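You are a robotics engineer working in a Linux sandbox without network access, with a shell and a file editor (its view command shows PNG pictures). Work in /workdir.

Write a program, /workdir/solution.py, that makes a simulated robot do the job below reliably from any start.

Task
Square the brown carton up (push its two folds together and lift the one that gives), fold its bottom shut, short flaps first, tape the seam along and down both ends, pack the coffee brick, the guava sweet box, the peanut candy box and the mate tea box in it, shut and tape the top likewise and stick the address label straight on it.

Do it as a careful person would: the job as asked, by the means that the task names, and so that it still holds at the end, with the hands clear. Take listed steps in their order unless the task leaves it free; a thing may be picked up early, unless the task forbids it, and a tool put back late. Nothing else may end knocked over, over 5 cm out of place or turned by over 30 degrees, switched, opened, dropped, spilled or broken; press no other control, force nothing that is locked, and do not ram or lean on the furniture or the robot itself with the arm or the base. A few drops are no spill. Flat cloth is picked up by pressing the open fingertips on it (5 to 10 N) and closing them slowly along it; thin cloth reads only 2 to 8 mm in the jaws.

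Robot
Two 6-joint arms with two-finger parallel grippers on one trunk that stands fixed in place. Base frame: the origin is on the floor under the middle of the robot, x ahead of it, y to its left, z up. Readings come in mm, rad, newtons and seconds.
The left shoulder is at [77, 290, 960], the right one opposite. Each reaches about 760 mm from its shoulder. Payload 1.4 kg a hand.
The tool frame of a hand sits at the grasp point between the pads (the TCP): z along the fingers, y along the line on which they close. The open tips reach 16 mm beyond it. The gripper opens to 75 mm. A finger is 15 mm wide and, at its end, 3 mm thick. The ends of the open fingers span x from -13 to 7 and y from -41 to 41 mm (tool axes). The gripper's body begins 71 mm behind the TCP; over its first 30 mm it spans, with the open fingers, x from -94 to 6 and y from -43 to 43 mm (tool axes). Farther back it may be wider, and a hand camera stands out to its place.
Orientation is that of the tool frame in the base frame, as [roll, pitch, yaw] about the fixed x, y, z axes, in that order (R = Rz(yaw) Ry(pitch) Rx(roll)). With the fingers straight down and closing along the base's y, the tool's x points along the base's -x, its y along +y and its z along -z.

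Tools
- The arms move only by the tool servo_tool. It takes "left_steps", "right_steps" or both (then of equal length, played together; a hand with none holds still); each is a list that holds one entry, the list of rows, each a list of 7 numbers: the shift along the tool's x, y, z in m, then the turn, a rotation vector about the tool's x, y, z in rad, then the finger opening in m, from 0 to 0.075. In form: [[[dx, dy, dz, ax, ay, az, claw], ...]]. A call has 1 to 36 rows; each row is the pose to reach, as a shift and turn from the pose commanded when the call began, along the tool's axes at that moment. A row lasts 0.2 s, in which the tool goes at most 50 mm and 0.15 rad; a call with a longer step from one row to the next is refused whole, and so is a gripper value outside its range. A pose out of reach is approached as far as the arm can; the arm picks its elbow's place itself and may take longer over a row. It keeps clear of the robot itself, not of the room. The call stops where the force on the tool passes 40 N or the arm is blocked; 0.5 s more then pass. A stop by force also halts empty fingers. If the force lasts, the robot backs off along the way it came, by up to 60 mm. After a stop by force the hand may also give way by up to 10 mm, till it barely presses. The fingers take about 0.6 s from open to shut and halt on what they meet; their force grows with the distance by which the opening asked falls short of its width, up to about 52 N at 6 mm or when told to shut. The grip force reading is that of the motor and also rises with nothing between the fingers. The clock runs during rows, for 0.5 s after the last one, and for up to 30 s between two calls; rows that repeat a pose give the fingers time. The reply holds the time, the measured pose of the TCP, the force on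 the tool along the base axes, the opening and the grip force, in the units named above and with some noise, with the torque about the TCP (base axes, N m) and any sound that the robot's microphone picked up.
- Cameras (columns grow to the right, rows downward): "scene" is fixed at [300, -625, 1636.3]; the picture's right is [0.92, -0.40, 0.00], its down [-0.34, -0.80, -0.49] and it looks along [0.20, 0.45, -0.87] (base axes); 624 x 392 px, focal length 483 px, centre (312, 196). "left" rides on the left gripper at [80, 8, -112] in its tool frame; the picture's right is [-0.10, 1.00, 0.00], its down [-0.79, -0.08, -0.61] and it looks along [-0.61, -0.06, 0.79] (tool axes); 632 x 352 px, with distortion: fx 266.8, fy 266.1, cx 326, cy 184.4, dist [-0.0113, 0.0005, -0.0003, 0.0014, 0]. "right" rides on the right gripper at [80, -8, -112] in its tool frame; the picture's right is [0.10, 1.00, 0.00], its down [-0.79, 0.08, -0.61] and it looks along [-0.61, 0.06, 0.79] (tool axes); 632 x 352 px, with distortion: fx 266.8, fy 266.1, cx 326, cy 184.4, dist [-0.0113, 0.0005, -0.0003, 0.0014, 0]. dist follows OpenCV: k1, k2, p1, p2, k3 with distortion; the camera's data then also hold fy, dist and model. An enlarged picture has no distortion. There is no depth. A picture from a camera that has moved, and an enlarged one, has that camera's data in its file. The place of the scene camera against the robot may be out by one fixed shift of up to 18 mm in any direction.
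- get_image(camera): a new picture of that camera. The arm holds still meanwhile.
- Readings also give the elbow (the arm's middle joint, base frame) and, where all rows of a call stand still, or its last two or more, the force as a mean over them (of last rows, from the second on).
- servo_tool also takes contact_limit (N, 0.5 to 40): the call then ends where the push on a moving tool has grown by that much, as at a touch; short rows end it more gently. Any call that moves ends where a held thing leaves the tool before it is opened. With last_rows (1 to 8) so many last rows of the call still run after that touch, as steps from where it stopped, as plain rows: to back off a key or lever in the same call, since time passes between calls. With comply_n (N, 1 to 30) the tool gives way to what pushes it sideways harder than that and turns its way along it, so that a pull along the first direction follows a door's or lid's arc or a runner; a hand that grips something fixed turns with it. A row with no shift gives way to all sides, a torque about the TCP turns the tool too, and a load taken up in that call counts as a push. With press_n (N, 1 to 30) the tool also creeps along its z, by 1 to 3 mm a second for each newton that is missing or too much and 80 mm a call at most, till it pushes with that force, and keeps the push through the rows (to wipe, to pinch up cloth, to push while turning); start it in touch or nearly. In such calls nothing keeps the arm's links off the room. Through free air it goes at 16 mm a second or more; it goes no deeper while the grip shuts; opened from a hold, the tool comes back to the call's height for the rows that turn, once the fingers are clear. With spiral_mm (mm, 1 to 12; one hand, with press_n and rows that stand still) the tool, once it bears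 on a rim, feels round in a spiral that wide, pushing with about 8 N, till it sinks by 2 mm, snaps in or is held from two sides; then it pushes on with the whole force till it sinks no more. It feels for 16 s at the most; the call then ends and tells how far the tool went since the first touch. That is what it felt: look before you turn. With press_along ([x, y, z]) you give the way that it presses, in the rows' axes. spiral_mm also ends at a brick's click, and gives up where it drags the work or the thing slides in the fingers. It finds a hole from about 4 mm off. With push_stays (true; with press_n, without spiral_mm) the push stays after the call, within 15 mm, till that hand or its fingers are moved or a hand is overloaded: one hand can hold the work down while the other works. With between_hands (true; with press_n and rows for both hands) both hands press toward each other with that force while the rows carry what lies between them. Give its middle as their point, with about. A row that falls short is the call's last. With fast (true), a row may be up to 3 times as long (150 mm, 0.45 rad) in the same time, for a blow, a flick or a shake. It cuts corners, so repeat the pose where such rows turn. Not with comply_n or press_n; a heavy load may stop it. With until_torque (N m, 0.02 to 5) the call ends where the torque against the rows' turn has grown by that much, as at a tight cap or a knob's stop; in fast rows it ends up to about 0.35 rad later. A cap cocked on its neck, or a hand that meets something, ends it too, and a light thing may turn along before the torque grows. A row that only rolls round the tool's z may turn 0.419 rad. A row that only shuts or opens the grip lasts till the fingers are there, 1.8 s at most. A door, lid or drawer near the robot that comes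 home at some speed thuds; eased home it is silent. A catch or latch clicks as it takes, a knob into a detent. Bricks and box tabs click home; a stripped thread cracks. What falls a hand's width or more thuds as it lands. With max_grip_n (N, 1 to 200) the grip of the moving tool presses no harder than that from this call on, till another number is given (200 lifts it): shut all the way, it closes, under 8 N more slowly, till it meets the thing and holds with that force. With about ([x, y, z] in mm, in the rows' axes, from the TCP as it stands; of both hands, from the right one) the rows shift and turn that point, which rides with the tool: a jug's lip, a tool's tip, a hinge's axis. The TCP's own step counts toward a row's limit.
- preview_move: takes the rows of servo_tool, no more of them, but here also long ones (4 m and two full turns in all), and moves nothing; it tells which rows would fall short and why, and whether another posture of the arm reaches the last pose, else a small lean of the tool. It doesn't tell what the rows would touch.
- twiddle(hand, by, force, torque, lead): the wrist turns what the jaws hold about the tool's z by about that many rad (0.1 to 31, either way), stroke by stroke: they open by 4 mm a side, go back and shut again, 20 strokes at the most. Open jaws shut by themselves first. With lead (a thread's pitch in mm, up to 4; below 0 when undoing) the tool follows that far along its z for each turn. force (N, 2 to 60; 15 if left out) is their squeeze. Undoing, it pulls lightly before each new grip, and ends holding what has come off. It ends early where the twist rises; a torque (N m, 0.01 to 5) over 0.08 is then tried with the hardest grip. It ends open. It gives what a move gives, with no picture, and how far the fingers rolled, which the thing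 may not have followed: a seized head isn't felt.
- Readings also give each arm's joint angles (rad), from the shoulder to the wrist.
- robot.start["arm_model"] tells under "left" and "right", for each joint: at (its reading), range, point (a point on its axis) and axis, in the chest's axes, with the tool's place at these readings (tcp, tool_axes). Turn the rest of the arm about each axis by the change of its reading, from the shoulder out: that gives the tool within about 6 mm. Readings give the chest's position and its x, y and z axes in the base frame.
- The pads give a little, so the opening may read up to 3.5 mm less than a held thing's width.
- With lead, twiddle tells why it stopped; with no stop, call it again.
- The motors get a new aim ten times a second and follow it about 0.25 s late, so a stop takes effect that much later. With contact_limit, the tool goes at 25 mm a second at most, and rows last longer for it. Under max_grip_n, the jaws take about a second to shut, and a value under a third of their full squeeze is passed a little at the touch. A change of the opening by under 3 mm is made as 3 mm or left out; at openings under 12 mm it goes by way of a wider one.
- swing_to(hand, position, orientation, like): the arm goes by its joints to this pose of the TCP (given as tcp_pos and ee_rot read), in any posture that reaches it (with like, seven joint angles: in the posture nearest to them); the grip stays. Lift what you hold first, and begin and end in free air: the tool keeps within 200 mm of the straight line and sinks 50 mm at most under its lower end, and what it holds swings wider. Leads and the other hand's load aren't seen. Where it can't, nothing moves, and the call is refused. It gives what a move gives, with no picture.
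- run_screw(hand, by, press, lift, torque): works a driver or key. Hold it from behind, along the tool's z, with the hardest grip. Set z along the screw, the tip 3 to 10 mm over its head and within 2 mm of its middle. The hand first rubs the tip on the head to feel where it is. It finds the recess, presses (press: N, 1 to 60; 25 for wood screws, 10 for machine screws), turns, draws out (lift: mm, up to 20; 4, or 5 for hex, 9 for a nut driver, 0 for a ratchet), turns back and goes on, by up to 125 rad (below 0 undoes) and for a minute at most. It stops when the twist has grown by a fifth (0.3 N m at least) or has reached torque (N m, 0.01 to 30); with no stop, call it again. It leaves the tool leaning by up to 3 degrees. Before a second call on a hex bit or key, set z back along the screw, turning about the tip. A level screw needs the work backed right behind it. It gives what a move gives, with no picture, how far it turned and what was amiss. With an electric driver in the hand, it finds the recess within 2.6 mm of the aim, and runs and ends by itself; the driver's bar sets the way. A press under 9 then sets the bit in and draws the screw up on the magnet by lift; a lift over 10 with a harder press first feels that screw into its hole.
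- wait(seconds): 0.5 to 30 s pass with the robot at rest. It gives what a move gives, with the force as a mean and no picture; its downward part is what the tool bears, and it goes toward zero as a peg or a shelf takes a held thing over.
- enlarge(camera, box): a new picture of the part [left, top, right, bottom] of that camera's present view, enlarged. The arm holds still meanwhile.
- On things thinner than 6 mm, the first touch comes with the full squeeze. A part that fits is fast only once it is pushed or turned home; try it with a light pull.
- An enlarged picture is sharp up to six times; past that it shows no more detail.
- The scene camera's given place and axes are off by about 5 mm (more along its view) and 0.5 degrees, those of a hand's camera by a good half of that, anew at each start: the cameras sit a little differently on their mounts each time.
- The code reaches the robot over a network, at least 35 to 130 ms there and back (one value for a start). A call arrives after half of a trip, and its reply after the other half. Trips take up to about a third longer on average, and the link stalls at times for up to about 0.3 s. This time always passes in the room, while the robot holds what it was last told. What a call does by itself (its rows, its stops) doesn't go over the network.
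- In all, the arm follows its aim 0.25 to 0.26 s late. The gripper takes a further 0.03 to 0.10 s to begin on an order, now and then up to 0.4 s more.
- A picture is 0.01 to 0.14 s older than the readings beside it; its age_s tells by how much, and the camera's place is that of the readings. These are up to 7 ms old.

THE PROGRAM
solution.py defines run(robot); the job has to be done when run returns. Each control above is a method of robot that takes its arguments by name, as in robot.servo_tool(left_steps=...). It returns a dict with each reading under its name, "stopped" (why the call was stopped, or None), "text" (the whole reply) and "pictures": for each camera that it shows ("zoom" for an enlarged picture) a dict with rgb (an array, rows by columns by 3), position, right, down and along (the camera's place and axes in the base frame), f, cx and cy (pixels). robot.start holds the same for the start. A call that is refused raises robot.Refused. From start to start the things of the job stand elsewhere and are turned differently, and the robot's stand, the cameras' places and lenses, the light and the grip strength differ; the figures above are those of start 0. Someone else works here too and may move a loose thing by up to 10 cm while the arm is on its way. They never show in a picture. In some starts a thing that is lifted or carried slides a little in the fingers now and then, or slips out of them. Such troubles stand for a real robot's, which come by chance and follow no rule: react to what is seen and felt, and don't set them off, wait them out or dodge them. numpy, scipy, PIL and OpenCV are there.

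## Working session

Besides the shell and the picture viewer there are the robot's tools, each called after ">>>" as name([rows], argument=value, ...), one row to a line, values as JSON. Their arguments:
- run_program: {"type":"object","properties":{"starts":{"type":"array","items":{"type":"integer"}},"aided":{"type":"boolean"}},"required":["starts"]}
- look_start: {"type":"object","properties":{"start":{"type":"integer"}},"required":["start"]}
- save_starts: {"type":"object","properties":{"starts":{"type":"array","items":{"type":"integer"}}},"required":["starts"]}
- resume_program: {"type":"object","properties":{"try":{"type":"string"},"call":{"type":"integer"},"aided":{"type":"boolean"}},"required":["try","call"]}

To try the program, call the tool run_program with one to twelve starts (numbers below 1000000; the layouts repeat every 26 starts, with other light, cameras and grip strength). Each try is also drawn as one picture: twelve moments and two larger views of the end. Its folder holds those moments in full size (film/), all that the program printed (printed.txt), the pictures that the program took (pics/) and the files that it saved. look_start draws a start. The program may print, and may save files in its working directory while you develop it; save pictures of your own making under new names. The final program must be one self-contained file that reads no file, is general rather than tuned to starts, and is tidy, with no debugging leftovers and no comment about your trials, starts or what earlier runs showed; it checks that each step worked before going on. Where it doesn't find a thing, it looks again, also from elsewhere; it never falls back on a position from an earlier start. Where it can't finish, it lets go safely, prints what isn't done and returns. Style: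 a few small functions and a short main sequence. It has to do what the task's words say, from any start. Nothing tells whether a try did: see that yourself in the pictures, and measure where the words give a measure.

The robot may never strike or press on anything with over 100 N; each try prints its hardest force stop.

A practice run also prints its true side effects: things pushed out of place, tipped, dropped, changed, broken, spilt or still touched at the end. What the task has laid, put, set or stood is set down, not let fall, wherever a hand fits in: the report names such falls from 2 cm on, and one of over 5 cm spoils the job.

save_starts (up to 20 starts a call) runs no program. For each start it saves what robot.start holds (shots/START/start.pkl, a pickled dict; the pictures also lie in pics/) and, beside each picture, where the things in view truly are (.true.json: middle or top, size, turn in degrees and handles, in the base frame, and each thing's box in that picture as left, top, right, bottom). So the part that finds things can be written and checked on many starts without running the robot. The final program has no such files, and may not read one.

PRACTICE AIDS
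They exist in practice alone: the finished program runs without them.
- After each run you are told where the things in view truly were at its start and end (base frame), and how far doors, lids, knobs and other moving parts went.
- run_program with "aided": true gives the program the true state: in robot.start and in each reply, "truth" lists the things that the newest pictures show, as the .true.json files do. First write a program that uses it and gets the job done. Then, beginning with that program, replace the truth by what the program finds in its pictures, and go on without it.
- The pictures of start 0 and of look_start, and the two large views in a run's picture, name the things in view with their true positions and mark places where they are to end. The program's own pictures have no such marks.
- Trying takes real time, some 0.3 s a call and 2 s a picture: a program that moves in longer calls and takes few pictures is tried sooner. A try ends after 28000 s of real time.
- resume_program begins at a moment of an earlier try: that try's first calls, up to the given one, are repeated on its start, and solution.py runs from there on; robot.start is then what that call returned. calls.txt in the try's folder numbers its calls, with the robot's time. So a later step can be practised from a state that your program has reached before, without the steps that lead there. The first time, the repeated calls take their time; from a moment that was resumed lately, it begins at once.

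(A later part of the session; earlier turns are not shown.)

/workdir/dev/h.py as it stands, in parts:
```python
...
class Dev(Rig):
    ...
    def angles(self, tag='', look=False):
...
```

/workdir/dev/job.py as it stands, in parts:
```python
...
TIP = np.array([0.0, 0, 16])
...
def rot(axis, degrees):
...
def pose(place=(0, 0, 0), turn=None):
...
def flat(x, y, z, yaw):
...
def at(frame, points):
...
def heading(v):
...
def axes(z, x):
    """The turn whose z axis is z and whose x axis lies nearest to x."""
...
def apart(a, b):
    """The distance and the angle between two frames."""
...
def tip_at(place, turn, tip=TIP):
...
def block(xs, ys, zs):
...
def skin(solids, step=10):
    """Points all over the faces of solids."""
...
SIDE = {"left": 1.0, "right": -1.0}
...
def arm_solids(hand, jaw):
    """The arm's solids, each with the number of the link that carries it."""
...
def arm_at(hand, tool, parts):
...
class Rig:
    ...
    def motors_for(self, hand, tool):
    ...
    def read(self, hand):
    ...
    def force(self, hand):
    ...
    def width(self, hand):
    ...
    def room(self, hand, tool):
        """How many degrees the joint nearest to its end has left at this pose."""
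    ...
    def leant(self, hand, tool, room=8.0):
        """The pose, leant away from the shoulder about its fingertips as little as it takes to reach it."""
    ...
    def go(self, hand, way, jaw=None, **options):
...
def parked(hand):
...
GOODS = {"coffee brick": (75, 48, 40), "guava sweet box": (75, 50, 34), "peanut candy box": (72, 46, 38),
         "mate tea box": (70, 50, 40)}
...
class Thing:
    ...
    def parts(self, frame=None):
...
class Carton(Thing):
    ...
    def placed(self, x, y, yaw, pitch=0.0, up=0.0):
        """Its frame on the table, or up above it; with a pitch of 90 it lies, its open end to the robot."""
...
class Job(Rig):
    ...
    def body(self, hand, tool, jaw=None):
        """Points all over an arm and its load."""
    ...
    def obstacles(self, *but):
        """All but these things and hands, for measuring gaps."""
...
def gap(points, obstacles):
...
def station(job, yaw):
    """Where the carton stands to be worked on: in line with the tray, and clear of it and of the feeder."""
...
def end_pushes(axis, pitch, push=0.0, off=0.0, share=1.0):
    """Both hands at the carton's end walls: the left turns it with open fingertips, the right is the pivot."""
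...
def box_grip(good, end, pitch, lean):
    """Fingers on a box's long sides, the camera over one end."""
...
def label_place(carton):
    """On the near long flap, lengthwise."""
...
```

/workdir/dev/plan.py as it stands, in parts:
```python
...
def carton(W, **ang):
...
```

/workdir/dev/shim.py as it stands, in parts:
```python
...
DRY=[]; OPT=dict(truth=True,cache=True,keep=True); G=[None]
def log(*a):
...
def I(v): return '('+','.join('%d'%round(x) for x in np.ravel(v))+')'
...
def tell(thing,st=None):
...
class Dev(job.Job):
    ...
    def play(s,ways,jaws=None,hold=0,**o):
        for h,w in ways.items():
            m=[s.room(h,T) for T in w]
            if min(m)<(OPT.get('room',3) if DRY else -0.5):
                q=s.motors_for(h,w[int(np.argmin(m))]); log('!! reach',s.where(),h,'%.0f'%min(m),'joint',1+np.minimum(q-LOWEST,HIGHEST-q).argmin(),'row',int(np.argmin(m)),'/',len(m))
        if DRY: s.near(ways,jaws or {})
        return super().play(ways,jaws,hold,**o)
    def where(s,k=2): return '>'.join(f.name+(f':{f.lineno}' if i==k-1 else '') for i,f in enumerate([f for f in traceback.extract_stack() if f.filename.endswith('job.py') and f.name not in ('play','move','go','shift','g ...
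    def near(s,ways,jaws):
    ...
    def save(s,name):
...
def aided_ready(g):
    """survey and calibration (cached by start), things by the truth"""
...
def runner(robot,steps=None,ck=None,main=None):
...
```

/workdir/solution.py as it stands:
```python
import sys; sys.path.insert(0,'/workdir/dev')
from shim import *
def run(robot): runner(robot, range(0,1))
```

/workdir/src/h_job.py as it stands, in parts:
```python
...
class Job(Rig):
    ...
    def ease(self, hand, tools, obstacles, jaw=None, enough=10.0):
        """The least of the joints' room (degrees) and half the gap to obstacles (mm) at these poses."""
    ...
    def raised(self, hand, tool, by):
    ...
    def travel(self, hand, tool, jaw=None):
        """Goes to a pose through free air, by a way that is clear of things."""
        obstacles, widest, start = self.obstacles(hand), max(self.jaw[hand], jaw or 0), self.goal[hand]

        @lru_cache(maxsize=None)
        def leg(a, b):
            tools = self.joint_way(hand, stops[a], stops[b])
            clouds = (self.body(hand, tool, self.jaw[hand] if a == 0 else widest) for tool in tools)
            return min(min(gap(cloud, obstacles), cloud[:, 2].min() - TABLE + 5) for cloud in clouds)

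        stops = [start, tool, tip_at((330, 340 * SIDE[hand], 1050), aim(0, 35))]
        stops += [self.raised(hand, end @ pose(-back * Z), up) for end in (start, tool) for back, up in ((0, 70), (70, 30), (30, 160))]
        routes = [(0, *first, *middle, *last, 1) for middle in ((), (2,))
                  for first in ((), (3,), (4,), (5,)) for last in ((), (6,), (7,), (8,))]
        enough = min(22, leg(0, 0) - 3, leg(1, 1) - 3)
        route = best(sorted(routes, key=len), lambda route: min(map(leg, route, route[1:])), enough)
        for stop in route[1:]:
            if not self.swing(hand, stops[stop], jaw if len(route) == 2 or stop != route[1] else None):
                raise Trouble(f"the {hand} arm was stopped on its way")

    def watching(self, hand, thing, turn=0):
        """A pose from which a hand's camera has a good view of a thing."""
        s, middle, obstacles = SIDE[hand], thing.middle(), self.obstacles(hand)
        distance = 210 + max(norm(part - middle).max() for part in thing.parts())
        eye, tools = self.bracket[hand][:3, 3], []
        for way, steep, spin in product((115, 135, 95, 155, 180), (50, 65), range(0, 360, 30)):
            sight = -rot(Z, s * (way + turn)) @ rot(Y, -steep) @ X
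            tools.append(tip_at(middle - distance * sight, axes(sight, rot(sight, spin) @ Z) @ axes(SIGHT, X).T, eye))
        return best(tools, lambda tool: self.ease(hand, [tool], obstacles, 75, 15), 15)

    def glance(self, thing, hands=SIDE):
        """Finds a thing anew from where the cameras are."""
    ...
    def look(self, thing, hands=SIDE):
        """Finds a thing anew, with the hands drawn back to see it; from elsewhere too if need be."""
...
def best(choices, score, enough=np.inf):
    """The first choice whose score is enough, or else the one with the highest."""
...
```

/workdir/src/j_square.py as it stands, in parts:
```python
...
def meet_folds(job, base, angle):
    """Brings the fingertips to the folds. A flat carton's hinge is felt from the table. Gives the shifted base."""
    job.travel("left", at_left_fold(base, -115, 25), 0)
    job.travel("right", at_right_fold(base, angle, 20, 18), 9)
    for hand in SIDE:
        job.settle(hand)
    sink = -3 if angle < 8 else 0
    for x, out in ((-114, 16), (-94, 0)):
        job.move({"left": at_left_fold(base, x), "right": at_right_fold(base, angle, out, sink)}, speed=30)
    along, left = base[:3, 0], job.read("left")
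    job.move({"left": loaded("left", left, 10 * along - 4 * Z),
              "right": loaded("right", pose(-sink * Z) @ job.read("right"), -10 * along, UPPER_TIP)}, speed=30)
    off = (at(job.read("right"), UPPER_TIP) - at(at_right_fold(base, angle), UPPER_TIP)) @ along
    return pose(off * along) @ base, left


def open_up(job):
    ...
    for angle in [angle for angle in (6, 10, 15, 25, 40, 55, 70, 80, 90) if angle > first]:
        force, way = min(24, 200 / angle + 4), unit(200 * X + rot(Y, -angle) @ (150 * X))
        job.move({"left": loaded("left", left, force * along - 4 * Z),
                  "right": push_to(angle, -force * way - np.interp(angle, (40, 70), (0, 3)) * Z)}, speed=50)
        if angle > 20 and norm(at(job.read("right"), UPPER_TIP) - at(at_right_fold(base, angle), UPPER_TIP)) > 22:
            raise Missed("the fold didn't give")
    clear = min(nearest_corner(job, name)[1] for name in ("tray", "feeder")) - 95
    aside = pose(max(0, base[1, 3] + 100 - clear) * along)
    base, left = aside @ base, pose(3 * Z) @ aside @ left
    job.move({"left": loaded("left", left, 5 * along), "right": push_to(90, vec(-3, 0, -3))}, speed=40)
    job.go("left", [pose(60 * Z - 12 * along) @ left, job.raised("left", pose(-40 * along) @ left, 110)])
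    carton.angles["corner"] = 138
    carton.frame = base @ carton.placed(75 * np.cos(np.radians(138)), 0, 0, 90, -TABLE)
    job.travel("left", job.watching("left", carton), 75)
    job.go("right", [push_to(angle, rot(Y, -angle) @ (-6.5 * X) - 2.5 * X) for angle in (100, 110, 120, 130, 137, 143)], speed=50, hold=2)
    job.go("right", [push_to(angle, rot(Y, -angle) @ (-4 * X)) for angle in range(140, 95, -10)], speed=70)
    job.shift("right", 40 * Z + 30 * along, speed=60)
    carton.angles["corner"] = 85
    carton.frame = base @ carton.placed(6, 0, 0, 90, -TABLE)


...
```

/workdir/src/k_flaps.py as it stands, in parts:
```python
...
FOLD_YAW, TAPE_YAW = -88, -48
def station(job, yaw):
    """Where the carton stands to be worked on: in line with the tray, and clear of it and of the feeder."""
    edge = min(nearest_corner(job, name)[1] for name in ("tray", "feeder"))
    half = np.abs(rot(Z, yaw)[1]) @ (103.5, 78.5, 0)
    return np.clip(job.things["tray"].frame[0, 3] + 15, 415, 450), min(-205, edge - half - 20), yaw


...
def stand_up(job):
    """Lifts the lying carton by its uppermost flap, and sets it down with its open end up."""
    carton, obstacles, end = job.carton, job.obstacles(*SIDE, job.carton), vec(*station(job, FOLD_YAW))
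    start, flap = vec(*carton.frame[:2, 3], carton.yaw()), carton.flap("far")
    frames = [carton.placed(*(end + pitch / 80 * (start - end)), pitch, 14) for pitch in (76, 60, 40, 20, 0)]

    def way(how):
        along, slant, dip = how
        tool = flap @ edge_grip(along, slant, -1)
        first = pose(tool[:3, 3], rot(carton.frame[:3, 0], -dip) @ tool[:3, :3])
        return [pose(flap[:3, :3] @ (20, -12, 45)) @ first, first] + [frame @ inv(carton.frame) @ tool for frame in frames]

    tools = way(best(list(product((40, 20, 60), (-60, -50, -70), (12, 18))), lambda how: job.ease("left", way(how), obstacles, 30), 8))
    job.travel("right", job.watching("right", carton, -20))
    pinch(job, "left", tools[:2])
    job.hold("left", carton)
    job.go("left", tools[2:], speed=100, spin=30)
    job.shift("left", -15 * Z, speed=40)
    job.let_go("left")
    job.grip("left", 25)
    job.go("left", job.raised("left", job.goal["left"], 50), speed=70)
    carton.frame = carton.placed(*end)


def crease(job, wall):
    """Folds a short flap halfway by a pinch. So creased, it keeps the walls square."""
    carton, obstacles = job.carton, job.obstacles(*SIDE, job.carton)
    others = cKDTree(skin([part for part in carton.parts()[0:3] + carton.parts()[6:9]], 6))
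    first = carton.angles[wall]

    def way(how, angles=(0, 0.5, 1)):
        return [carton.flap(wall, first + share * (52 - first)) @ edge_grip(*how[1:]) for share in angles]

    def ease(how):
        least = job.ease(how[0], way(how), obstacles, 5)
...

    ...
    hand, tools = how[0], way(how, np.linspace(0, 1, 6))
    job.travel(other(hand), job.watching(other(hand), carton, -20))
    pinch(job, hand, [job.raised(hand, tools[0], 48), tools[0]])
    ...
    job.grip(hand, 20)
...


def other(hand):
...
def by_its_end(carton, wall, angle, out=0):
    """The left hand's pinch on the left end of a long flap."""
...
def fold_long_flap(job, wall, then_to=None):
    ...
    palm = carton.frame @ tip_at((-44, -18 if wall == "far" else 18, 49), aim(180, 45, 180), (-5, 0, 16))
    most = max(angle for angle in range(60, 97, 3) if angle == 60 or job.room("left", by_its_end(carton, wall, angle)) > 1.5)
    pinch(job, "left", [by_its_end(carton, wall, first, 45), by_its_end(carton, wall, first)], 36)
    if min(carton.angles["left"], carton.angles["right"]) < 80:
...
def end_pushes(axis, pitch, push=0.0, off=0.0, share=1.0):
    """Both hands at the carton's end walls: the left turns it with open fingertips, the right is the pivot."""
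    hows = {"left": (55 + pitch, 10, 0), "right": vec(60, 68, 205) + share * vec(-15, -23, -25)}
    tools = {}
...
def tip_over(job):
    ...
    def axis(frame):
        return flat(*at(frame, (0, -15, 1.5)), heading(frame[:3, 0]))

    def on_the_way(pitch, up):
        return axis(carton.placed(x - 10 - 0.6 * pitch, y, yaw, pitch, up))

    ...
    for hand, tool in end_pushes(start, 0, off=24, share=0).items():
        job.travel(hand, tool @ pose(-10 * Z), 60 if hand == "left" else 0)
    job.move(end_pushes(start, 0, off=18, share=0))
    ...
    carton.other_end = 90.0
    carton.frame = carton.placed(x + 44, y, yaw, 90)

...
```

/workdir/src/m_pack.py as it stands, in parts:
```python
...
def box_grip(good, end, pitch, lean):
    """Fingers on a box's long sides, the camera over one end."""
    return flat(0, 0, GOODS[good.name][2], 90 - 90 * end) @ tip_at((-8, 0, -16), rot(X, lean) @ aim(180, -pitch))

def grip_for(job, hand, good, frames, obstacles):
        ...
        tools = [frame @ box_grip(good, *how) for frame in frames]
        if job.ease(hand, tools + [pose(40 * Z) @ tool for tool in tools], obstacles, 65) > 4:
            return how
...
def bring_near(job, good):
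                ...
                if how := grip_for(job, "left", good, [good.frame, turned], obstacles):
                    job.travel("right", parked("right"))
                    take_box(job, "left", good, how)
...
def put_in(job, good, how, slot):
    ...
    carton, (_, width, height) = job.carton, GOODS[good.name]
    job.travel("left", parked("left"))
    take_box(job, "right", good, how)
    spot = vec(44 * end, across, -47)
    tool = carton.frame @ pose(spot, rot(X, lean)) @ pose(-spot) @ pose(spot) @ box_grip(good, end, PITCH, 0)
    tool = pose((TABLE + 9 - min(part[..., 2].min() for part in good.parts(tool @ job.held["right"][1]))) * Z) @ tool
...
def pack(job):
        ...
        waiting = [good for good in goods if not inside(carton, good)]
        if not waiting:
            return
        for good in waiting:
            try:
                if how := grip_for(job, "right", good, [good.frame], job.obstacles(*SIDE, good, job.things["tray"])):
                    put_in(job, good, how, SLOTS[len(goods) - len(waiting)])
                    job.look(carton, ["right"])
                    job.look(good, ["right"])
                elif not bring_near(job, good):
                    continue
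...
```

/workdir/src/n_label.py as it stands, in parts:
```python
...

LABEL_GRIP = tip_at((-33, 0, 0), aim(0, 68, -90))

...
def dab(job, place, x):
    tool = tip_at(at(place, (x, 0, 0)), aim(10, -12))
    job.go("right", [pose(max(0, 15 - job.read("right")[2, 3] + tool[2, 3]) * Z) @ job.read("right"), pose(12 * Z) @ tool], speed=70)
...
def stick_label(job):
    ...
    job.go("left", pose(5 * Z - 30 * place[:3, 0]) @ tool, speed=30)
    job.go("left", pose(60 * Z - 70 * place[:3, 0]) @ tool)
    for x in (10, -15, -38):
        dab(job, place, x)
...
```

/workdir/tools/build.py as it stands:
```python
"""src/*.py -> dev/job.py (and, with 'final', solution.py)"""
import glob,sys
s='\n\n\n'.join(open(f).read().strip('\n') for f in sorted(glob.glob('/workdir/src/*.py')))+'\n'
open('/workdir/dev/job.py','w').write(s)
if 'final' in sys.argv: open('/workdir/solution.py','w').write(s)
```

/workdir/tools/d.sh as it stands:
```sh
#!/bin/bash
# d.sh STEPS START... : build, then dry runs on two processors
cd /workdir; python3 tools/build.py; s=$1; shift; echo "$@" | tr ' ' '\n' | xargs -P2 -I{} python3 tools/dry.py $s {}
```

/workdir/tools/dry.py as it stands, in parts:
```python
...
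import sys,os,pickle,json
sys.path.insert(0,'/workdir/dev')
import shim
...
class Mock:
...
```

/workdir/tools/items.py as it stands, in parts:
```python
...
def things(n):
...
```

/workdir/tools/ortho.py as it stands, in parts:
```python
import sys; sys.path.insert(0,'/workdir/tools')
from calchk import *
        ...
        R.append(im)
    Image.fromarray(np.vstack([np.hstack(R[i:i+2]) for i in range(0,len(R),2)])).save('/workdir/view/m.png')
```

```bash
cd /workdir; cat > tools/draw.py <<'E'
"""draw(g, tools) -> top and rear view of arms and things"""
import sys; sys.path.insert(0,'/workdir/tools'); sys.path.insert(0,'/workdir/dev')
from dry import *
def draw(g,tools=None,jaws={},text='',k=0.55):
    top=np.full((int(700*k),int(1200*k),3),255,np.uint8); rear=np.full((int(420*k),int(1200*k),3),255,np.uint8)
    def put(part,col):
        p=np.vstack(part)
        for im,uv in ((top,np.c_[450-p[:,1],750-p[:,0]]),(rear,np.c_[450-p[:,1],1150-p[:,2]])):
            cv2.polylines(im,[cv2.convexHull((uv*k).astype(np.int32))],True,col,1,cv2.LINE_AA)
    put(block((-100,135),(-450,450),(700,885)),(200,200,200))
    for t in g.things.values():
        for p in t.parts(): put(p,(150,90,0) if t is g.carton else (0,140,0))
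    for h in SIDE:
        T=(tools or {}).get(h,g.goal[h])
        for p in arm_at(h,T,arm_solids(h,jaws.get(h,g.jaw[h]))): put(p,(0,0,220) if h=='left' else (220,0,0))
    cv2.putText(top,text,(4,14),0,0.45,(0,0,0))
    return np.vstack([top,rear])
def sheet(ims,cols=2,out='/workdir/view/m.png'):
    while len(ims)%cols: ims.append(ims[0]*0)
    Image.fromarray(np.vstack([np.hstack(ims[i:i+cols]) for i in range(0,len(ims),cols)])).save(out)
def fresh(n):
    if not shim.DRY: shim.DRY.append(1); Dev.photo=quiet; os.chdir('/tmp'); job.STIFFNESS=job.STIFFNESS*1e4; job.FRICTION=job.FRICTION*0
    g=Dev(Mock(n)); aided_ready(g); return g
def standing(g,yaw,**A):
    c=g.carton; c.angles.update(corner=90.0,**A); c.frame=c.placed(*station(g,yaw)); g.gun.frame=flat(430,-600,TABLE,45); return c
E
cat > /tmp/t1.py <<'E'
import sys; sys.path.insert(0,'/workdir/tools')
from draw import *
g=fresh(9); c=standing(g,TAPE_YAW,near=90,far=90,left=90,right=90)
ax=lambda f:flat(*at(f,(0,-15,1.5)),heading(f[:3,0]))
ims=[draw(g,end_pushes(ax(c.frame),0,off=24,share=0),dict(left=60,right=0))]
x,y,yaw=station(g,-85); c.frame=c.placed(x+44,y,yaw,-90); ims.append(draw(g,end_pushes(ax(c.frame),-90),dict(left=60,right=0)))
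sheet(ims)
E
python3 /tmp/t1.py
```

```text
(no output)
```

View /workdir/view/m.png

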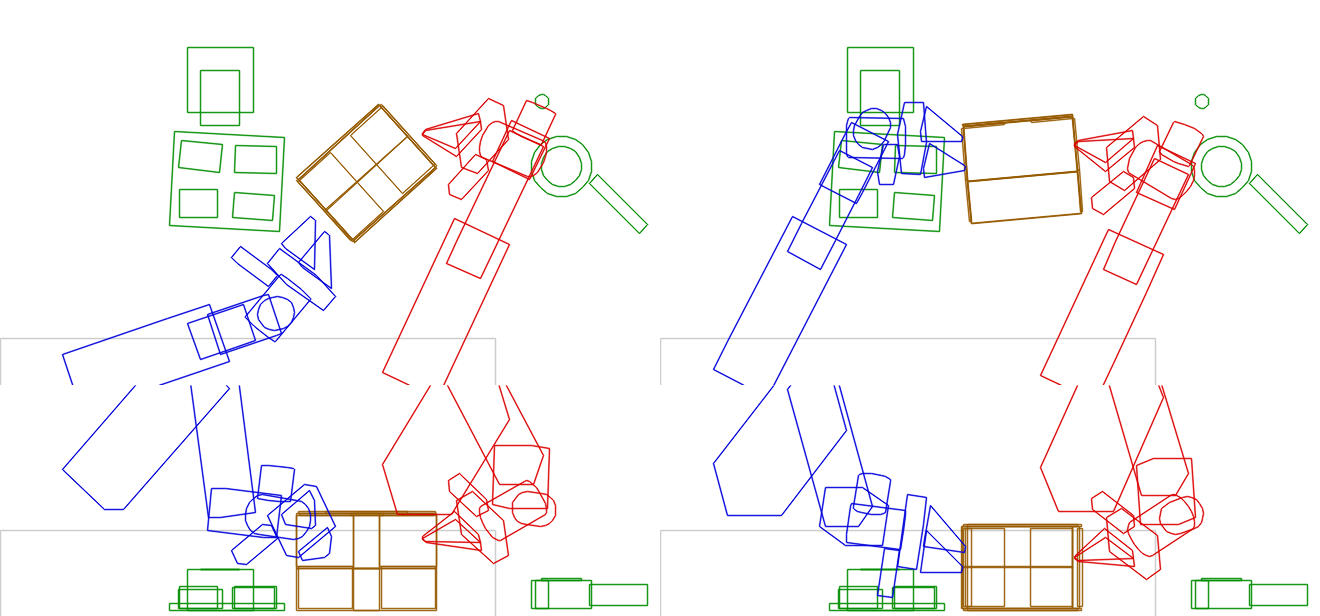

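```bash
cd /workdir; sed -i 's/np.clip(job.things\["tray"\].frame\[0, 3\] + 15, 415, 450)/np.clip(job.things["tray"].frame[0, 3] - 20, 420, 445)/' src/k_flaps.py; python3 tools/build.py; cat > /tmp/t1.py <<'E'
import sys; sys.path.insert(0,'/workdir/tools')
from draw import *
gs=[fresh(n) for n in (9,8,22,17,5,14,0,11)]
for g in gs: standing(g,TAPE_YAW,near=90,far=90,left=90,right=90); g.obs=g.obstacles(*SIDE,g.carton)
res=[]
for off,sw,dx in product((15,25,33),(55,40,25,10),(20,44)):
    gp=[];rm=[];g0=[]
    for g in gs:
        c=g.carton; x,y,yaw=station(g,-85); ax=lambda f:flat(*at(f,(0,-off,1.5)),heading(f[:3,0]))
        def L(axis,p,o=0):
            return axis@tip_at(-(103.5+o)*X,rot(X,sw+p)@rot(Y,10)@axes(X,-Z))
        T=[L(ax(c.frame),0,24)]+[L(ax(c.placed(x-10+(dx+10)*p/-90,y,yaw,p,u)),p) for p,u in ((0,0),(-20,16),(-45,16),(-70,16),(-90,0))]
        G_=[gap(g.body('left',t,55),g.obs) for t in T]; gp.append(min(G_[1:])); g0.append(G_[0]); rm.append(min(g.room('left',t) for t in T))
    print(off,sw,dx,'start',I(g0),'gap',I(gp),'room',int(min(rm)))
E
python3 /tmp/t1.py
```

```text
15 55 20 start (3,1,4,3,2,5,3,2) gap (2,3,2,17,4,2,3,3) room 7
15 55 44 start (3,1,4,3,2,5,3,2) gap (4,2,2,18,3,3,3,3) room 7
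15 40 20 start (6,3,10,6,5,12,6,8) gap (2,2,2,21,2,4,2,4) room 13
15 40 44 start (6,3,10,6,5,12,6,8) gap (3,1,3,21,2,4,2,2) room 13
15 25 20 start (18,18,24,18,18,28,18,18) gap (4,2,3,23,1,6,3,4) room 16
15 25 44 start (18,18,24,18,18,28,18,18) gap (2,1,5,14,1,4,5,3) room 16
15 10 20 start (29,21,35,29,29,38,29,29) gap (6,2,6,10,2,7,12,1) room 17
15 10 44 start (29,21,35,29,29,38,29,29) gap (1,0,5,2,1,3,4,2) room 17
25 55 20 start (2,1,2,2,2,1,2,3) gap (2,2,4,19,4,2,4,4) room 6
25 55 44 start (2,1,2,2,2,1,2,3) gap (5,2,4,23,4,2,3,5) room 6
25 40 20 start (5,4,7,4,5,10,4,6) gap (2,5,4,22,5,3,5,7) room 13
25 40 44 start (5,4,7,4,5,10,4,6) gap (3,2,4,22,3,4,3,6) room 13
25 25 20 start (14,16,21,16,14,25,16,16) gap (12,3,13,28,3,13,12,4) room 16
25 25 44 start (14,16,21,16,14,25,16,16) gap (12,2,14,24,2,11,13,4) room 16
25 10 20 start (26,25,32,26,26,36,26,26) gap (7,1,10,18,1,7,15,1) room 17
25 10 44 start (26,25,32,26,26,36,26,26) gap (2,1,4,4,1,3,4,2) room 17
33 55 20 start (2,1,3,2,1,4,2,2) gap (3,4,4,20,5,4,5,7) room 5
33 55 44 start (2,1,3,2,1,4,2,2) gap (11,2,3,26,3,2,6,6) room 5
33 40 20 start (5,7,4,5,5,8,5,6) gap (8,8,10,25,10,7,9,8) room 13
33 40 44 start (5,7,4,5,5,8,5,6) gap (9,4,10,25,7,8,8,11) room 13
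33 25 20 start (15,14,18,14,14,23,14,16) gap (20,8,21,28,8,20,20,10) room 17
33 25 44 start (15,14,18,14,14,23,14,16) gap (20,3,21,27,4,19,20,4) room 17
33 10 20 start (24,23,30,23,24,34,23,23) gap (12,2,15,23,2,13,18,4) room 18
33 10 44 start (24,23,30,23,24,34,23,23) gap (6,0,10,12,2,9,11,3) room 18
```

```bash
cd /workdir; python3 - <<'E'
p='src/k_flaps.py'; s=open(p).read()
s=s.replace('"left": (55 + pitch, 10, 0)','"left": (27 + pitch, 10, 0)').replace('at(frame, (0, -15, 1.5))','at(frame, (0, -33, 1.5))')
s=s.replace('carton.placed(x - 10 - 0.6 * pitch, y, yaw, pitch, up)','carton.placed(x, y, yaw, pitch, up)').replace('carton.placed(x + 44, y, yaw, 90)','carton.placed(x, y, yaw, 90)')
s=s.replace('''        job.travel(hand, tool @ pose(-10 * Z), 60 if hand == "left" else 0)''','''        job.travel(hand, tool @ pose(-10 * Z), 54 if hand == "left" else 0)''')
s=s.replace('''    job.travel("right", job.watching("right", carton, -20))
    pinch''','''    job.park("right")
    pinch''').replace('''    job.travel(other(hand), job.watching(other(hand), carton, -20))''','''    job.park(other(hand))''')
open(p,'w').write(s)
p='src/h_job.py'; s=open(p).read()
s=s.replace('''    def watching(self''','''    def park(self, *hands):
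        for hand in hands:
            if apart(self.goal[hand], parked(hand))[0] > 20:
                self.travel(hand, parked(hand), 75)

    def watching(self''')
open(p,'w').write(s)
p='src/j_square.py'; s=open(p).read()
s=s.replace('base, left = aside @ base, pose(3 * Z) @ aside @ left','base, left = aside @ base, job.raised("left", aside @ left, 3)')
s=s.replace('''[pose(60 * Z - 12 * along) @ left, job.raised''','''[job.raised("left", pose(-12 * along) @ left, 60), job.raised''')
s=s.replace('''    job.travel("left", job.watching("left", carton), 75)
    job.go("right", [push_to''','''    job.park("left")
    job.go("right", [push_to''')
open(p,'w').write(s)
p='src/m_pack.py'; s=open(p).read()
s=s.replace('job.travel("right", parked("right"))','job.park("right")').replace('job.travel("left", parked("left"))','job.park("left")')
open(p,'w').write(s)
p='src/z_main.py'; s=open(p).read()
s=s.replace('''    for hand in SIDE:
        job.travel(hand, parked(hand), 75)''','''    job.park(*SIDE)''')
open(p,'w').write(s)
E
python3 tools/build.py; cat > /tmp/t1.py <<'E'
import sys; sys.path.insert(0,'/workdir/tools')
from draw import *
g=fresh(8); g.carton.other_end=90; c=standing(g,FOLD_YAW,left=70,right=70)
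for n in GOODS: g.things.pop(n)
ims=[]
for wall,a in (('far',0),('far',90),('near',0),('near',90)):
    T=by_its_end(c,wall,a); ims.append(draw(g,dict(left=T),dict(left=4),f'{wall} {a} room {g.room("left",T):.0f} q{I(np.degrees(g.motors_for("left",T)))}'))
sheet([i[120:,100:560] for i in ims],4)
for i,(wall,a) in enumerate((('far',0),('far',45),('far',90),('near',0),('near',45),('near',90))): print(wall,a,I(np.degrees(g.motors_for("left",by_its_end(c,wall,a)))))
E
python3 /tmp/t1.py
```

```text
far 0 (35,51,78,-16,39,-19)
far 45 (43,44,107,-49,56,-53)
far 90 (47,62,111,-84,64,-90)
near 0 (48,31,116,-39,51,-12)
near 45 (39,48,95,-34,31,28)
near 90 (35,73,79,-63,22,90)
```

View /workdir/view/m.png

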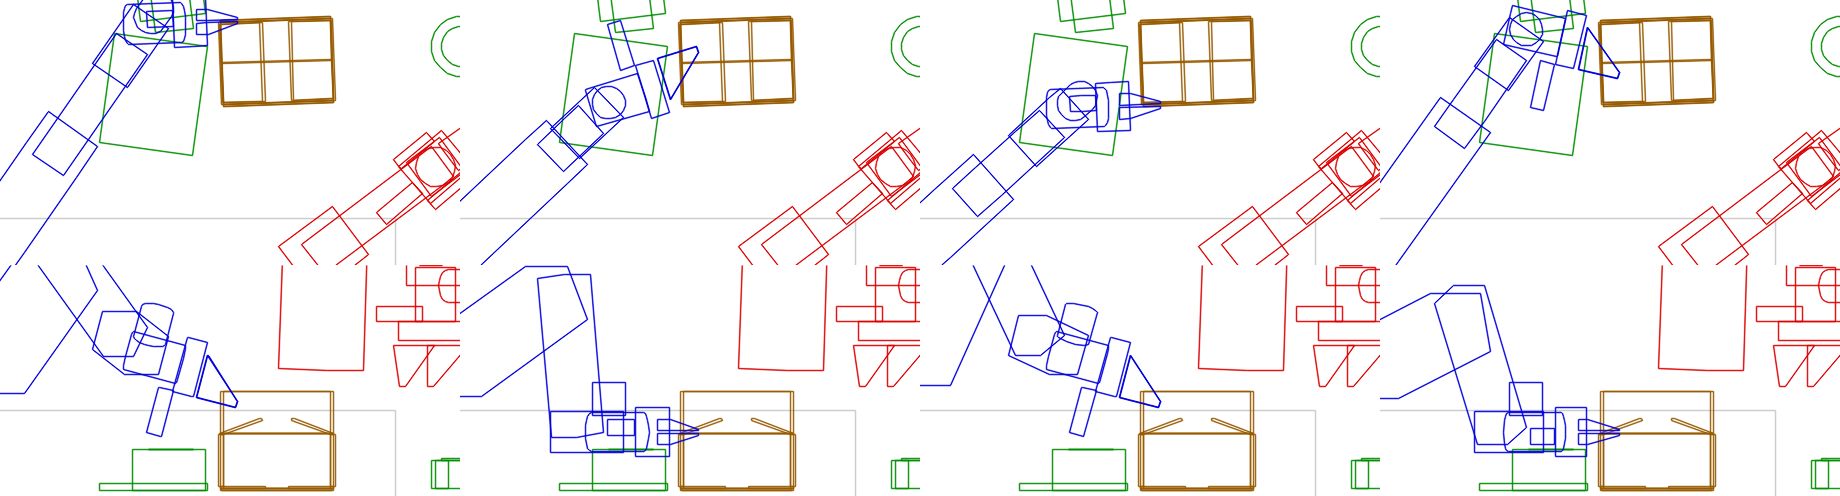

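```bash
cd /workdir; cat > /tmp/t1.py <<'E'
import sys; sys.path.insert(0,'/workdir/tools')
from draw import *
for n in (17,8,14):
    g=fresh(n); g.carton.other_end=90; c=standing(g,FOLD_YAW); good=g.things['coffee brick']; print(n,tell(c))
    for end,across,lean in SLOTS:
        spot=vec(44*end,across,-47); tool=c.frame@pose(spot,rot(X,lean))@box_grip(good,end,PITCH,0)
        inward=-c.frame[:3,:3]@(spot*(0.5,0.5,0)); P=cKDTree(skin(c.parts(),5)); o=''
        for up,k in ((5,0),(45,0),(90,.5),(140,1),(195,1)):
            T=pose(up*Z+k*inward)@tool; L=g.leant('right',T,4); o+=f' | {up}: r{g.room("right",T):.0f} lean{apart(T,L)[1]:.0f} gap{gap(g.body("right",L,60),P):.0f}'
        print('  ',end,across,lean,o)
    c.angles.update(dict.fromkeys(WALLS,90.)); c.frame=c.placed(*station(g,TAPE_YAW)); pl=label_place(c)
    for t,tl,r in ((10,-12,0),(90,12,0),(90,12,90),(90,12,-90),(60,12,0),(60,12,-90),(130,12,0),(130,12,90)):
        print('   dab',t,tl,r,[int(g.room('right',tip_at(at(pl,(x,0,z)),aim(t,tl,r)))) for x in (32,-38) for z in (0,60)],end='')
    print(); print('   left',[int(g.room('left',f@tip_at((-33,0,0),aim(sk,68,r)))) for r in (-90,90) for sk in (0,-20) for f in (g.label.frame,pose(30*Z-60*X)@g.label.frame,pl)])
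E
python3 /tmp/t1.py
```

```text
17 carton (420,-205,794) y-88 t0 n0 r0 f0 l0 c90
   1 40 12  | 5: r46 lean0 gap1 | 45: r46 lean0 gap2 | 90: r40 lean0 gap13 | 140: r30 lean0 gap27 | 195: r18 lean0 gap40
   -1 40 12  | 5: r21 lean0 gap1 | 45: r21 lean0 gap2 | 90: r23 lean0 gap13 | 140: r24 lean0 gap27 | 195: r24 lean0 gap40
   1 -24 0  | 5: r45 lean0 gap1 | 45: r38 lean0 gap0 | 90: r27 lean0 gap6 | 140: r16 lean0 gap25 | 195: r3 lean2 gap40
   -1 -24 0  | 5: r20 lean0 gap1 | 45: r20 lean0 gap0 | 90: r22 lean0 gap6 | 140: r24 lean0 gap25 | 195: r12 lean0 gap40
   dab 10 -12 0 [11, -1, 17, 5]   dab 90 12 0 [34, 21, 39, 26]   dab 90 12 90 [30, 17, 36, 24]   dab 90 12 -90 [-61, -61, -49, -49]   dab 60 12 0 [40, 27, 44, 31]   dab 60 12 -90 [-25, -25, -12, -12]   dab 130 12 0 [-5, -5, 5, 5]   dab 130 12 90 [19, 7, 26, 13]
   left [17, 15, 23, 23, 20, 34, 36, 37, 34, 24, 22, 23]
8 carton (420,-235,794) y-88 t0 n0 r0 f0 l0 c90
   1 40 12  | 5: r42 lean0 gap1 | 45: r42 lean0 gap2 | 90: r43 lean0 gap13 | 140: r32 lean0 gap27 | 195: r20 lean0 gap40
   -1 40 12  | 5: r26 lean0 gap1 | 45: r26 lean0 gap2 | 90: r27 lean0 gap13 | 140: r29 lean0 gap27 | 195: r26 lean0 gap40
   1 -24 0  | 5: r43 lean0 gap1 | 45: r40 lean0 gap0 | 90: r29 lean0 gap6 | 140: r18 lean0 gap25 | 195: r6 lean0 gap40
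   -1 -24 0  | 5: r26 lean0 gap1 | 45: r26 lean0 gap0 | 90: r28 lean0 gap6 | 140: r23 lean0 gap25 | 195: r11 lean0 gap40
   dab 10 -12 0 [12, 0, 18, 6]   dab 90 12 0 [26, 19, 36, 24]   dab 90 12 90 [28, 15, 35, 22]   dab 90 12 -90 [-55, -55, -61, -61]   dab 60 12 0 [39, 26, 44, 30]   dab 60 12 -90 [-35, -35, -24, -24]   dab 130 12 0 [-13, -13, -4, -4]   dab 130 12 90 [18, 6, 25, 13]
   left [-4, -12, 22, 14, 10, 32, 30, 26, 35, 44, 43, 25]
14 carton (445,-216,794) y-88 t0 n0 r0 f0 l0 c90
   1 40 12  | 5: r44 lean0 gap1 | 45: r44 lean0 gap2 | 90: r39 lean0 gap13 | 140: r29 lean0 gap27 | 195: r17 lean0 gap40
   -1 40 12  | 5: r23 lean0 gap1 | 45: r23 lean0 gap2 | 90: r25 lean0 gap13 | 140: r26 lean0 gap27 | 195: r25 lean0 gap40
   1 -24 0  | 5: r43 lean0 gap1 | 45: r36 lean0 gap0 | 90: r26 lean0 gap6 | 140: r14 lean0 gap25 | 195: r2 lean2 gap40
   -1 -24 0  | 5: r23 lean0 gap1 | 45: r23 lean0 gap0 | 90: r25 lean0 gap6 | 140: r22 lean0 gap25 | 195: r10 lean0 gap40
   dab 10 -12 0 [6, -6, 14, 2]   dab 90 12 0 [29, 18, 36, 23]   dab 90 12 90 [25, 13, 33, 20]   dab 90 12 -90 [-58, -58, -57, -57]   dab 60 12 0 [37, 24, 42, 29]   dab 60 12 -90 [-32, -32, -21, -21]   dab 130 12 0 [-11, -11, -1, -1]   dab 130 12 90 [14, 2, 23, 10]
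   left [11, 9, 23, 23, 22, 34, 46, 42, 33, 34, 36, 23]
```

```bash
cd /workdir; cat dev/pack.py | head -40; cat > /tmp/t1.py <<'E'
import sys; sys.path.insert(0,'/workdir/tools')
from draw import *
g=fresh(8); g.carton.other_end=90; c=standing(g,FOLD_YAW); good=g.things['coffee brick']; ims=[]
names='f1 f2 body drum cam pitch yawm fore upper'.split(); cn=[w+k for w in WALLS for k in ('W','F','B')]
for end,across,lean in SLOTS:
    spot=vec(44*end,across,-47); T=c.frame@pose(5*Z)@pose(spot,rot(X,lean))@box_grip(good,end,PITCH,0)
    parts=arm_at('right',T,arm_solids('right',57))
    print(end,across,[(a,b,int(d)) for a,p in zip(names,parts) for b,q in zip(cn,c.parts()) if (d:=gap(skin([p],4),cKDTree(skin([q],4))))<9])
    ims.append(draw(g,dict(right=T),dict(right=57),k=1.0)[150:1120,480:900])
sheet([np.vstack([i[50:350],i[600:]]) for i in ims],4)
E
python3 /tmp/t1.py
```

```text
from turn import *
import h as H
GOODS=['guava sweet box','peanut candy box','coffee brick','mate tea box']
def shut_tube(x,y,yaw,a,up=0):
    r=np.radians(a); return pose((x,y,TABLE+up+54.5*np.sin(r)+78.5*np.cos(r)),rot(Z,yaw)@rot(X,-a))
def grasp(x0,dl,d=14): return pose((x0,-126.5+d,76.75),(lambda z:np.column_stack([np.cross(Z,z),Z,z]))(vec(np.sin(np.radians(dl)),np.cos(np.radians(dl)),0)))
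def upright(g,plan=None):
    if H.DRY: K=plan if plan is not None else g.mem['K']
    else:
        g.call('get_image',camera='scene'); c=g.truth['brown carton']; p=vec(*c['centre'])+rot(Z,c['yaw'])@vec(3,-76.75,0); K=shut_tube(p[0],p[1],c['yaw'],90)
        sw=dict(l='l',r='r',f='b',b='f')
        g.mem['ang']={sw[k[0]]+'B':t['now'] for k,t in g.truth.items() if 'top flap' in k}
    g.mem['K']=K; g.mem['ang'].update(lT=90,rT=90,fT=90,bT=90); flaps(g); return K
def hand(c,tau,lean=0):
    return rot(c,lean)@aim(heading(-c),-tau,0)
def out_of(h,p): return unit((vec(*p)-vec(60,300*SIDE[h],0))*[1,1,0])
def grasps(h,p,a):
    """turns for gripping a box with long axis a: (cost, R)"""
    o=out_of(h,p); L=[]
    for c in (a,-a):
        for tau in ((12,5,0,-8) if h=='right' else (0,-10,-20)):
            for lean in (0,6,12):
                R=hand(c,tau,lean*np.sign(np.cross(c,-Z)@o))
                if min(margin(h,tip_at(p+Z*d,R)) for d in (0,50))>6: L.append((lean+abs(tau-(12 if h=='right' else 0))*.5,R))
    return min(L,key=lambda x:x[0])[1] if L else None
def above(h,T,d):
    p=at(T,(0,0,16))+Z*d; return tip_at(p,leant(h,p,T[:3,:3],room=6))
def item(g,name):
    t=g.truth[name]; return vec(*t['centre'])+Z*(t['size'][2]/2-16),rot(Z,t['yaw'])@X,t['size']
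def lift(g,h,name):
    p,a,size=item(g,name); R=grasps(h,p,a)
    if R is None: return None
    T=tip_at(p,R); g.mem['skip']=[name,'pantry tray']; log('>>',h,name,'tilt',I(np.degrees(R[:2,2])))
    g.swing(h,above(h,T,150),jaw=68); g.go(h,[above(h,T,90),pose(Z*40)@T]); g.go(h,T,speed=60); g.grip(h,0,max_grip_n=12); g.st(name,[h]); g.go(h,pose(Z*50)@T,speed=100); return T
1 40 [('f1', 'farW', 3), ('f1', 'farF', 4), ('cam', 'rightF', 0), ('yawm', 'farF', 2)]
-1 40 [('f2', 'farW', 3), ('f2', 'farF', 4), ('cam', 'leftF', 0), ('yawm', 'farF', 6)]
1 -24 [('f2', 'nearW', 1), ('f2', 'nearF', 1), ('body', 'nearW', 7), ('body', 'nearF', 7), ('cam', 'rightF', 0), ('yawm', 'farF', 7)]
-1 -24 [('f1', 'nearW', 1), ('f1', 'nearF', 1), ('body', 'nearW', 7), ('body', 'nearF', 7), ('cam', 'leftF', 0), ('yawm', 'farF', 8)]
```

View /workdir/view/m.png

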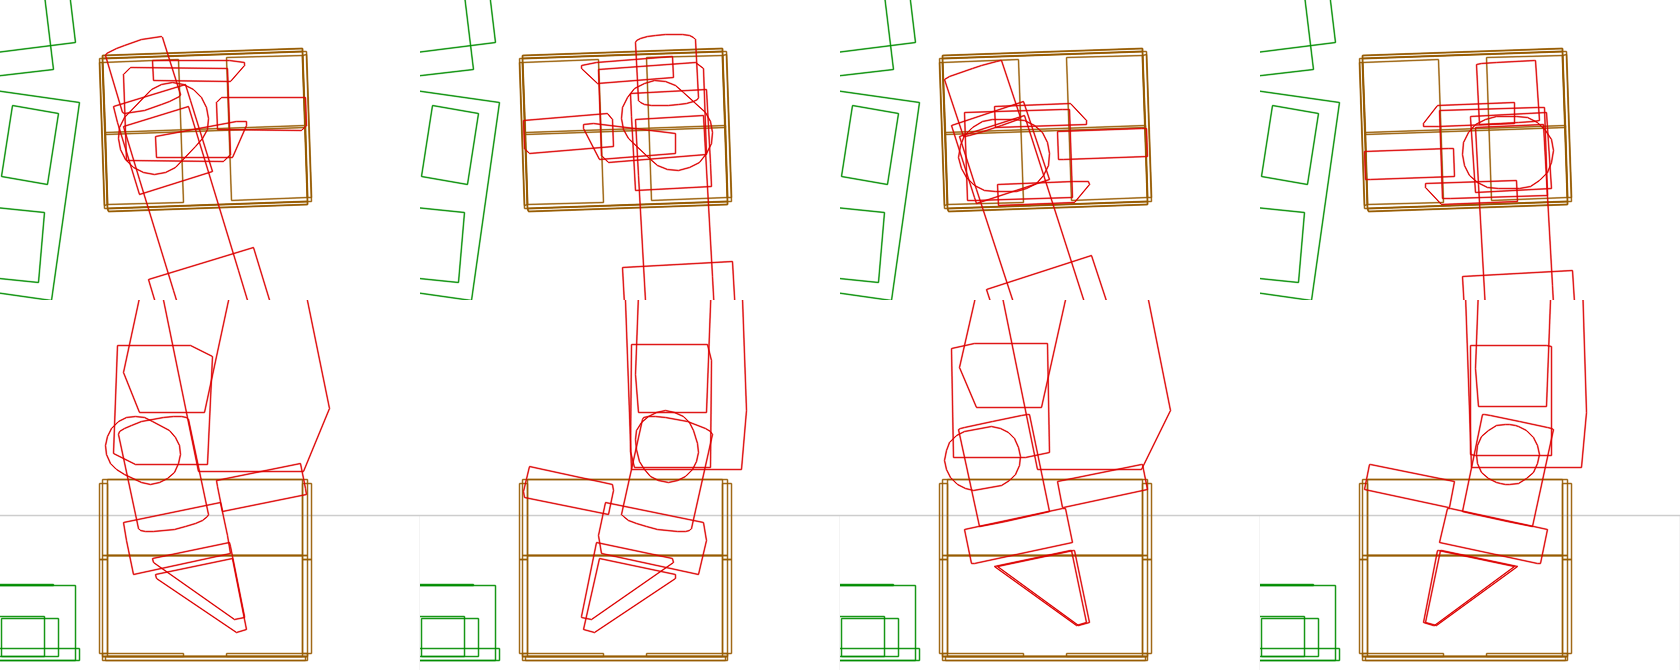

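```bash
cd /workdir; python3 - <<'E'
p='src/m_pack.py'; s=open(p).read()
s=s.replace('tip_at((-8, 0, -16)','tip_at((-14, 0, -16)')
s=s.replace('carton.frame @ pose(spot, rot(X, lean)) @ pose(-spot) @ pose(spot) @ box_grip','carton.frame @ pose(spot, rot(X, lean)) @ box_grip')
s=s.replace('tools + [pose(40 * Z) @ tool for tool in tools]','tools + [pose(55 * Z) @ tool for tool in tools]')
s=s.replace('''                    job.look(carton, ["right"])
                    job.look(good, ["right"])
''','''                    if not job.glance(good, ["right"]):
                        job.look(good)
                    job.look(carton, ["right"])
''')
s=s.replace('''        if not waiting:
            return
''','''        if not waiting:
            for name in GOODS:
                del job.things[name]
            return
''')
open(p,'w').write(s)
p='src/h_job.py'; s=open(p).read()
s=s.replace('''        routes = [(0, *first, *middle, *last, 1) for middle in ((), (2,))
                  for first in ((), (3,), (4,), (5,)) for last in ((), (6,), (7,), (8,))]''','''        choices = [[()] + [(k,) for k in group if self.room(hand, stops[k]) > 2] for group in ((2,), (3, 4, 5), (6, 7, 8))]
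        routes = [(0, *first, *middle, *last, 1) for middle, first, last in product(*choices)]''')
open(p,'w').write(s)
p='src/k_flaps.py'; s=open(p).read()
s=s.replace('''    most = max(angle for angle in range(60, 97, 3) if angle == 60 or job.room("left", by_its_end(carton, wall, angle)) > 1.5)
''','''    obstacles = job.obstacles(*SIDE, carton)
    most = best(range(96, 71, -3), lambda angle: job.ease("left", [by_its_end(carton, wall, angle)], obstacles, 5), 1.5)
''')
open(p,'w').write(s)
p='src/n_label.py'; s=open(p).read()
s=s.replace('aim(0, 68, -90))','aim(0, 68, 90))').replace('aim(10, -12)','aim(10)')
s=s.replace('''    job.go("left", pose(60 * Z - 70 * place[:3, 0]) @ tool)
''','''    job.go("left", pose(30 * Z - 70 * place[:3, 0]) @ tool)
    job.park("left")
''')
open(p,'w').write(s)
E
tools/d.sh 0-9 9 8 22 17 5 14
```

```text
== 9 fold_flapsT:fold_flaps R carton 4 | fold_long_flap:1080 L 3 j4 | stick_label:1391 L feeder 4 | dab:1384 hands 2 | label_carton:label_carton L 1 j6 | pics 100 | real 63 s, sim 839 s, 394 calls
== 8 fold_short_flaps:1054 R 2 j4 | draw_tape:1232 R 3 j3 | takeT:797 L carton 0 | stick_label:1391 L feeder 3 | dab:1384 hands 2 | label_cartonT:label_carton hands 2 | label_carton:label_carton L 0 j6 | pics 100 | real 64 s, sim 850 s, 401 calls
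== 17 fold_flapsT:fold_flaps R carton 4 | fold_long_flap:1080 L 3 j4 | stick_label:1391 L feeder 4 | dab:1384 hands 2 | label_carton:label_carton L 2 j6 | pics 100 | real 61 s, sim 874 s, 410 calls
== 22 fold_flapsT:fold_flaps R carton 4 | fold_long_flap:1080 L 2 j4 | stick_label:1391 L feeder 3 | dab:1384 hands 2 | label_cartonT:label_carton hands 1 | label_carton:label_carton hands 2 | pics 104 | real 66 s, sim 880 s, 411 calls
== 5 parkT:716 L carton 1 | fold_long_flap:1080 L 2 j4 | stick_label:1391 L feeder 4 | dab:1384 hands 2 | label_carton:label_carton L -1 j6 | label_cartonT:label_carton hands 3 | pics 88 | real 65 s, sim 818 s, 374 calls
== 14 parkT:716 L carton 1 | tape:tape R -1 j3 | draw_tape:1219 R -1 j3 | fold_flapsT:fold_flaps R carton 4 | fold_long_flap:1080 L 2 j4 | stick_label:1391 L feeder 3 | dab:1384 hands 2 | label_carton:label_carton L -0 j6 | pics 104 | real 67 s, sim 887 s, 415 calls
```

```bash
cd /workdir; python3 - <<'E'
p='dev/shim.py'; s=open(p).read()
s=s.replace('''        return super().play(ways,jaws,hold,**o)
''','''        try: return super().play(ways,jaws,hold,**o)
        finally:
            if not DRY:
                t=f'{s.n} t{s.now["time_s"]:.0f} {s.where(1)}'
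                for h,w in ways.items(): r=s.read(h); t+=f' |{h[0]} {I(at(r,TIP))} e{I(at(r,TIP)-at(w[-1],TIP))} F{I(s.force(h))} w{s.width(h):.0f}'
                with open('trace.txt','a') as f: print(t,s.now.get('heard',''),file=f)
''')
open(p,'w').write(s)
E
cat > solution.py <<'E'
import sys; sys.path.insert(0,'/workdir/dev')
from shim import *
def run(robot): runner(robot, range(0,10))
E
cat > tools/l.sh <<'E'
#!/bin/bash
# l.sh [RUNPREFIX] : logs of the last run
cd /workdir; n=${1:-$(ls runs | sort -V | tail -1 | cut -c1-3)}; for d in runs/$n*; do echo "== $d"; grep -v '^ *\(File\|~\|\^\|return\|raise\|(aided\)' $d/log.txt | tail -${2:-60} | cut -c1-${3:-200}; done
E
chmod +x tools/l.sh
```

```text
(no output)
```

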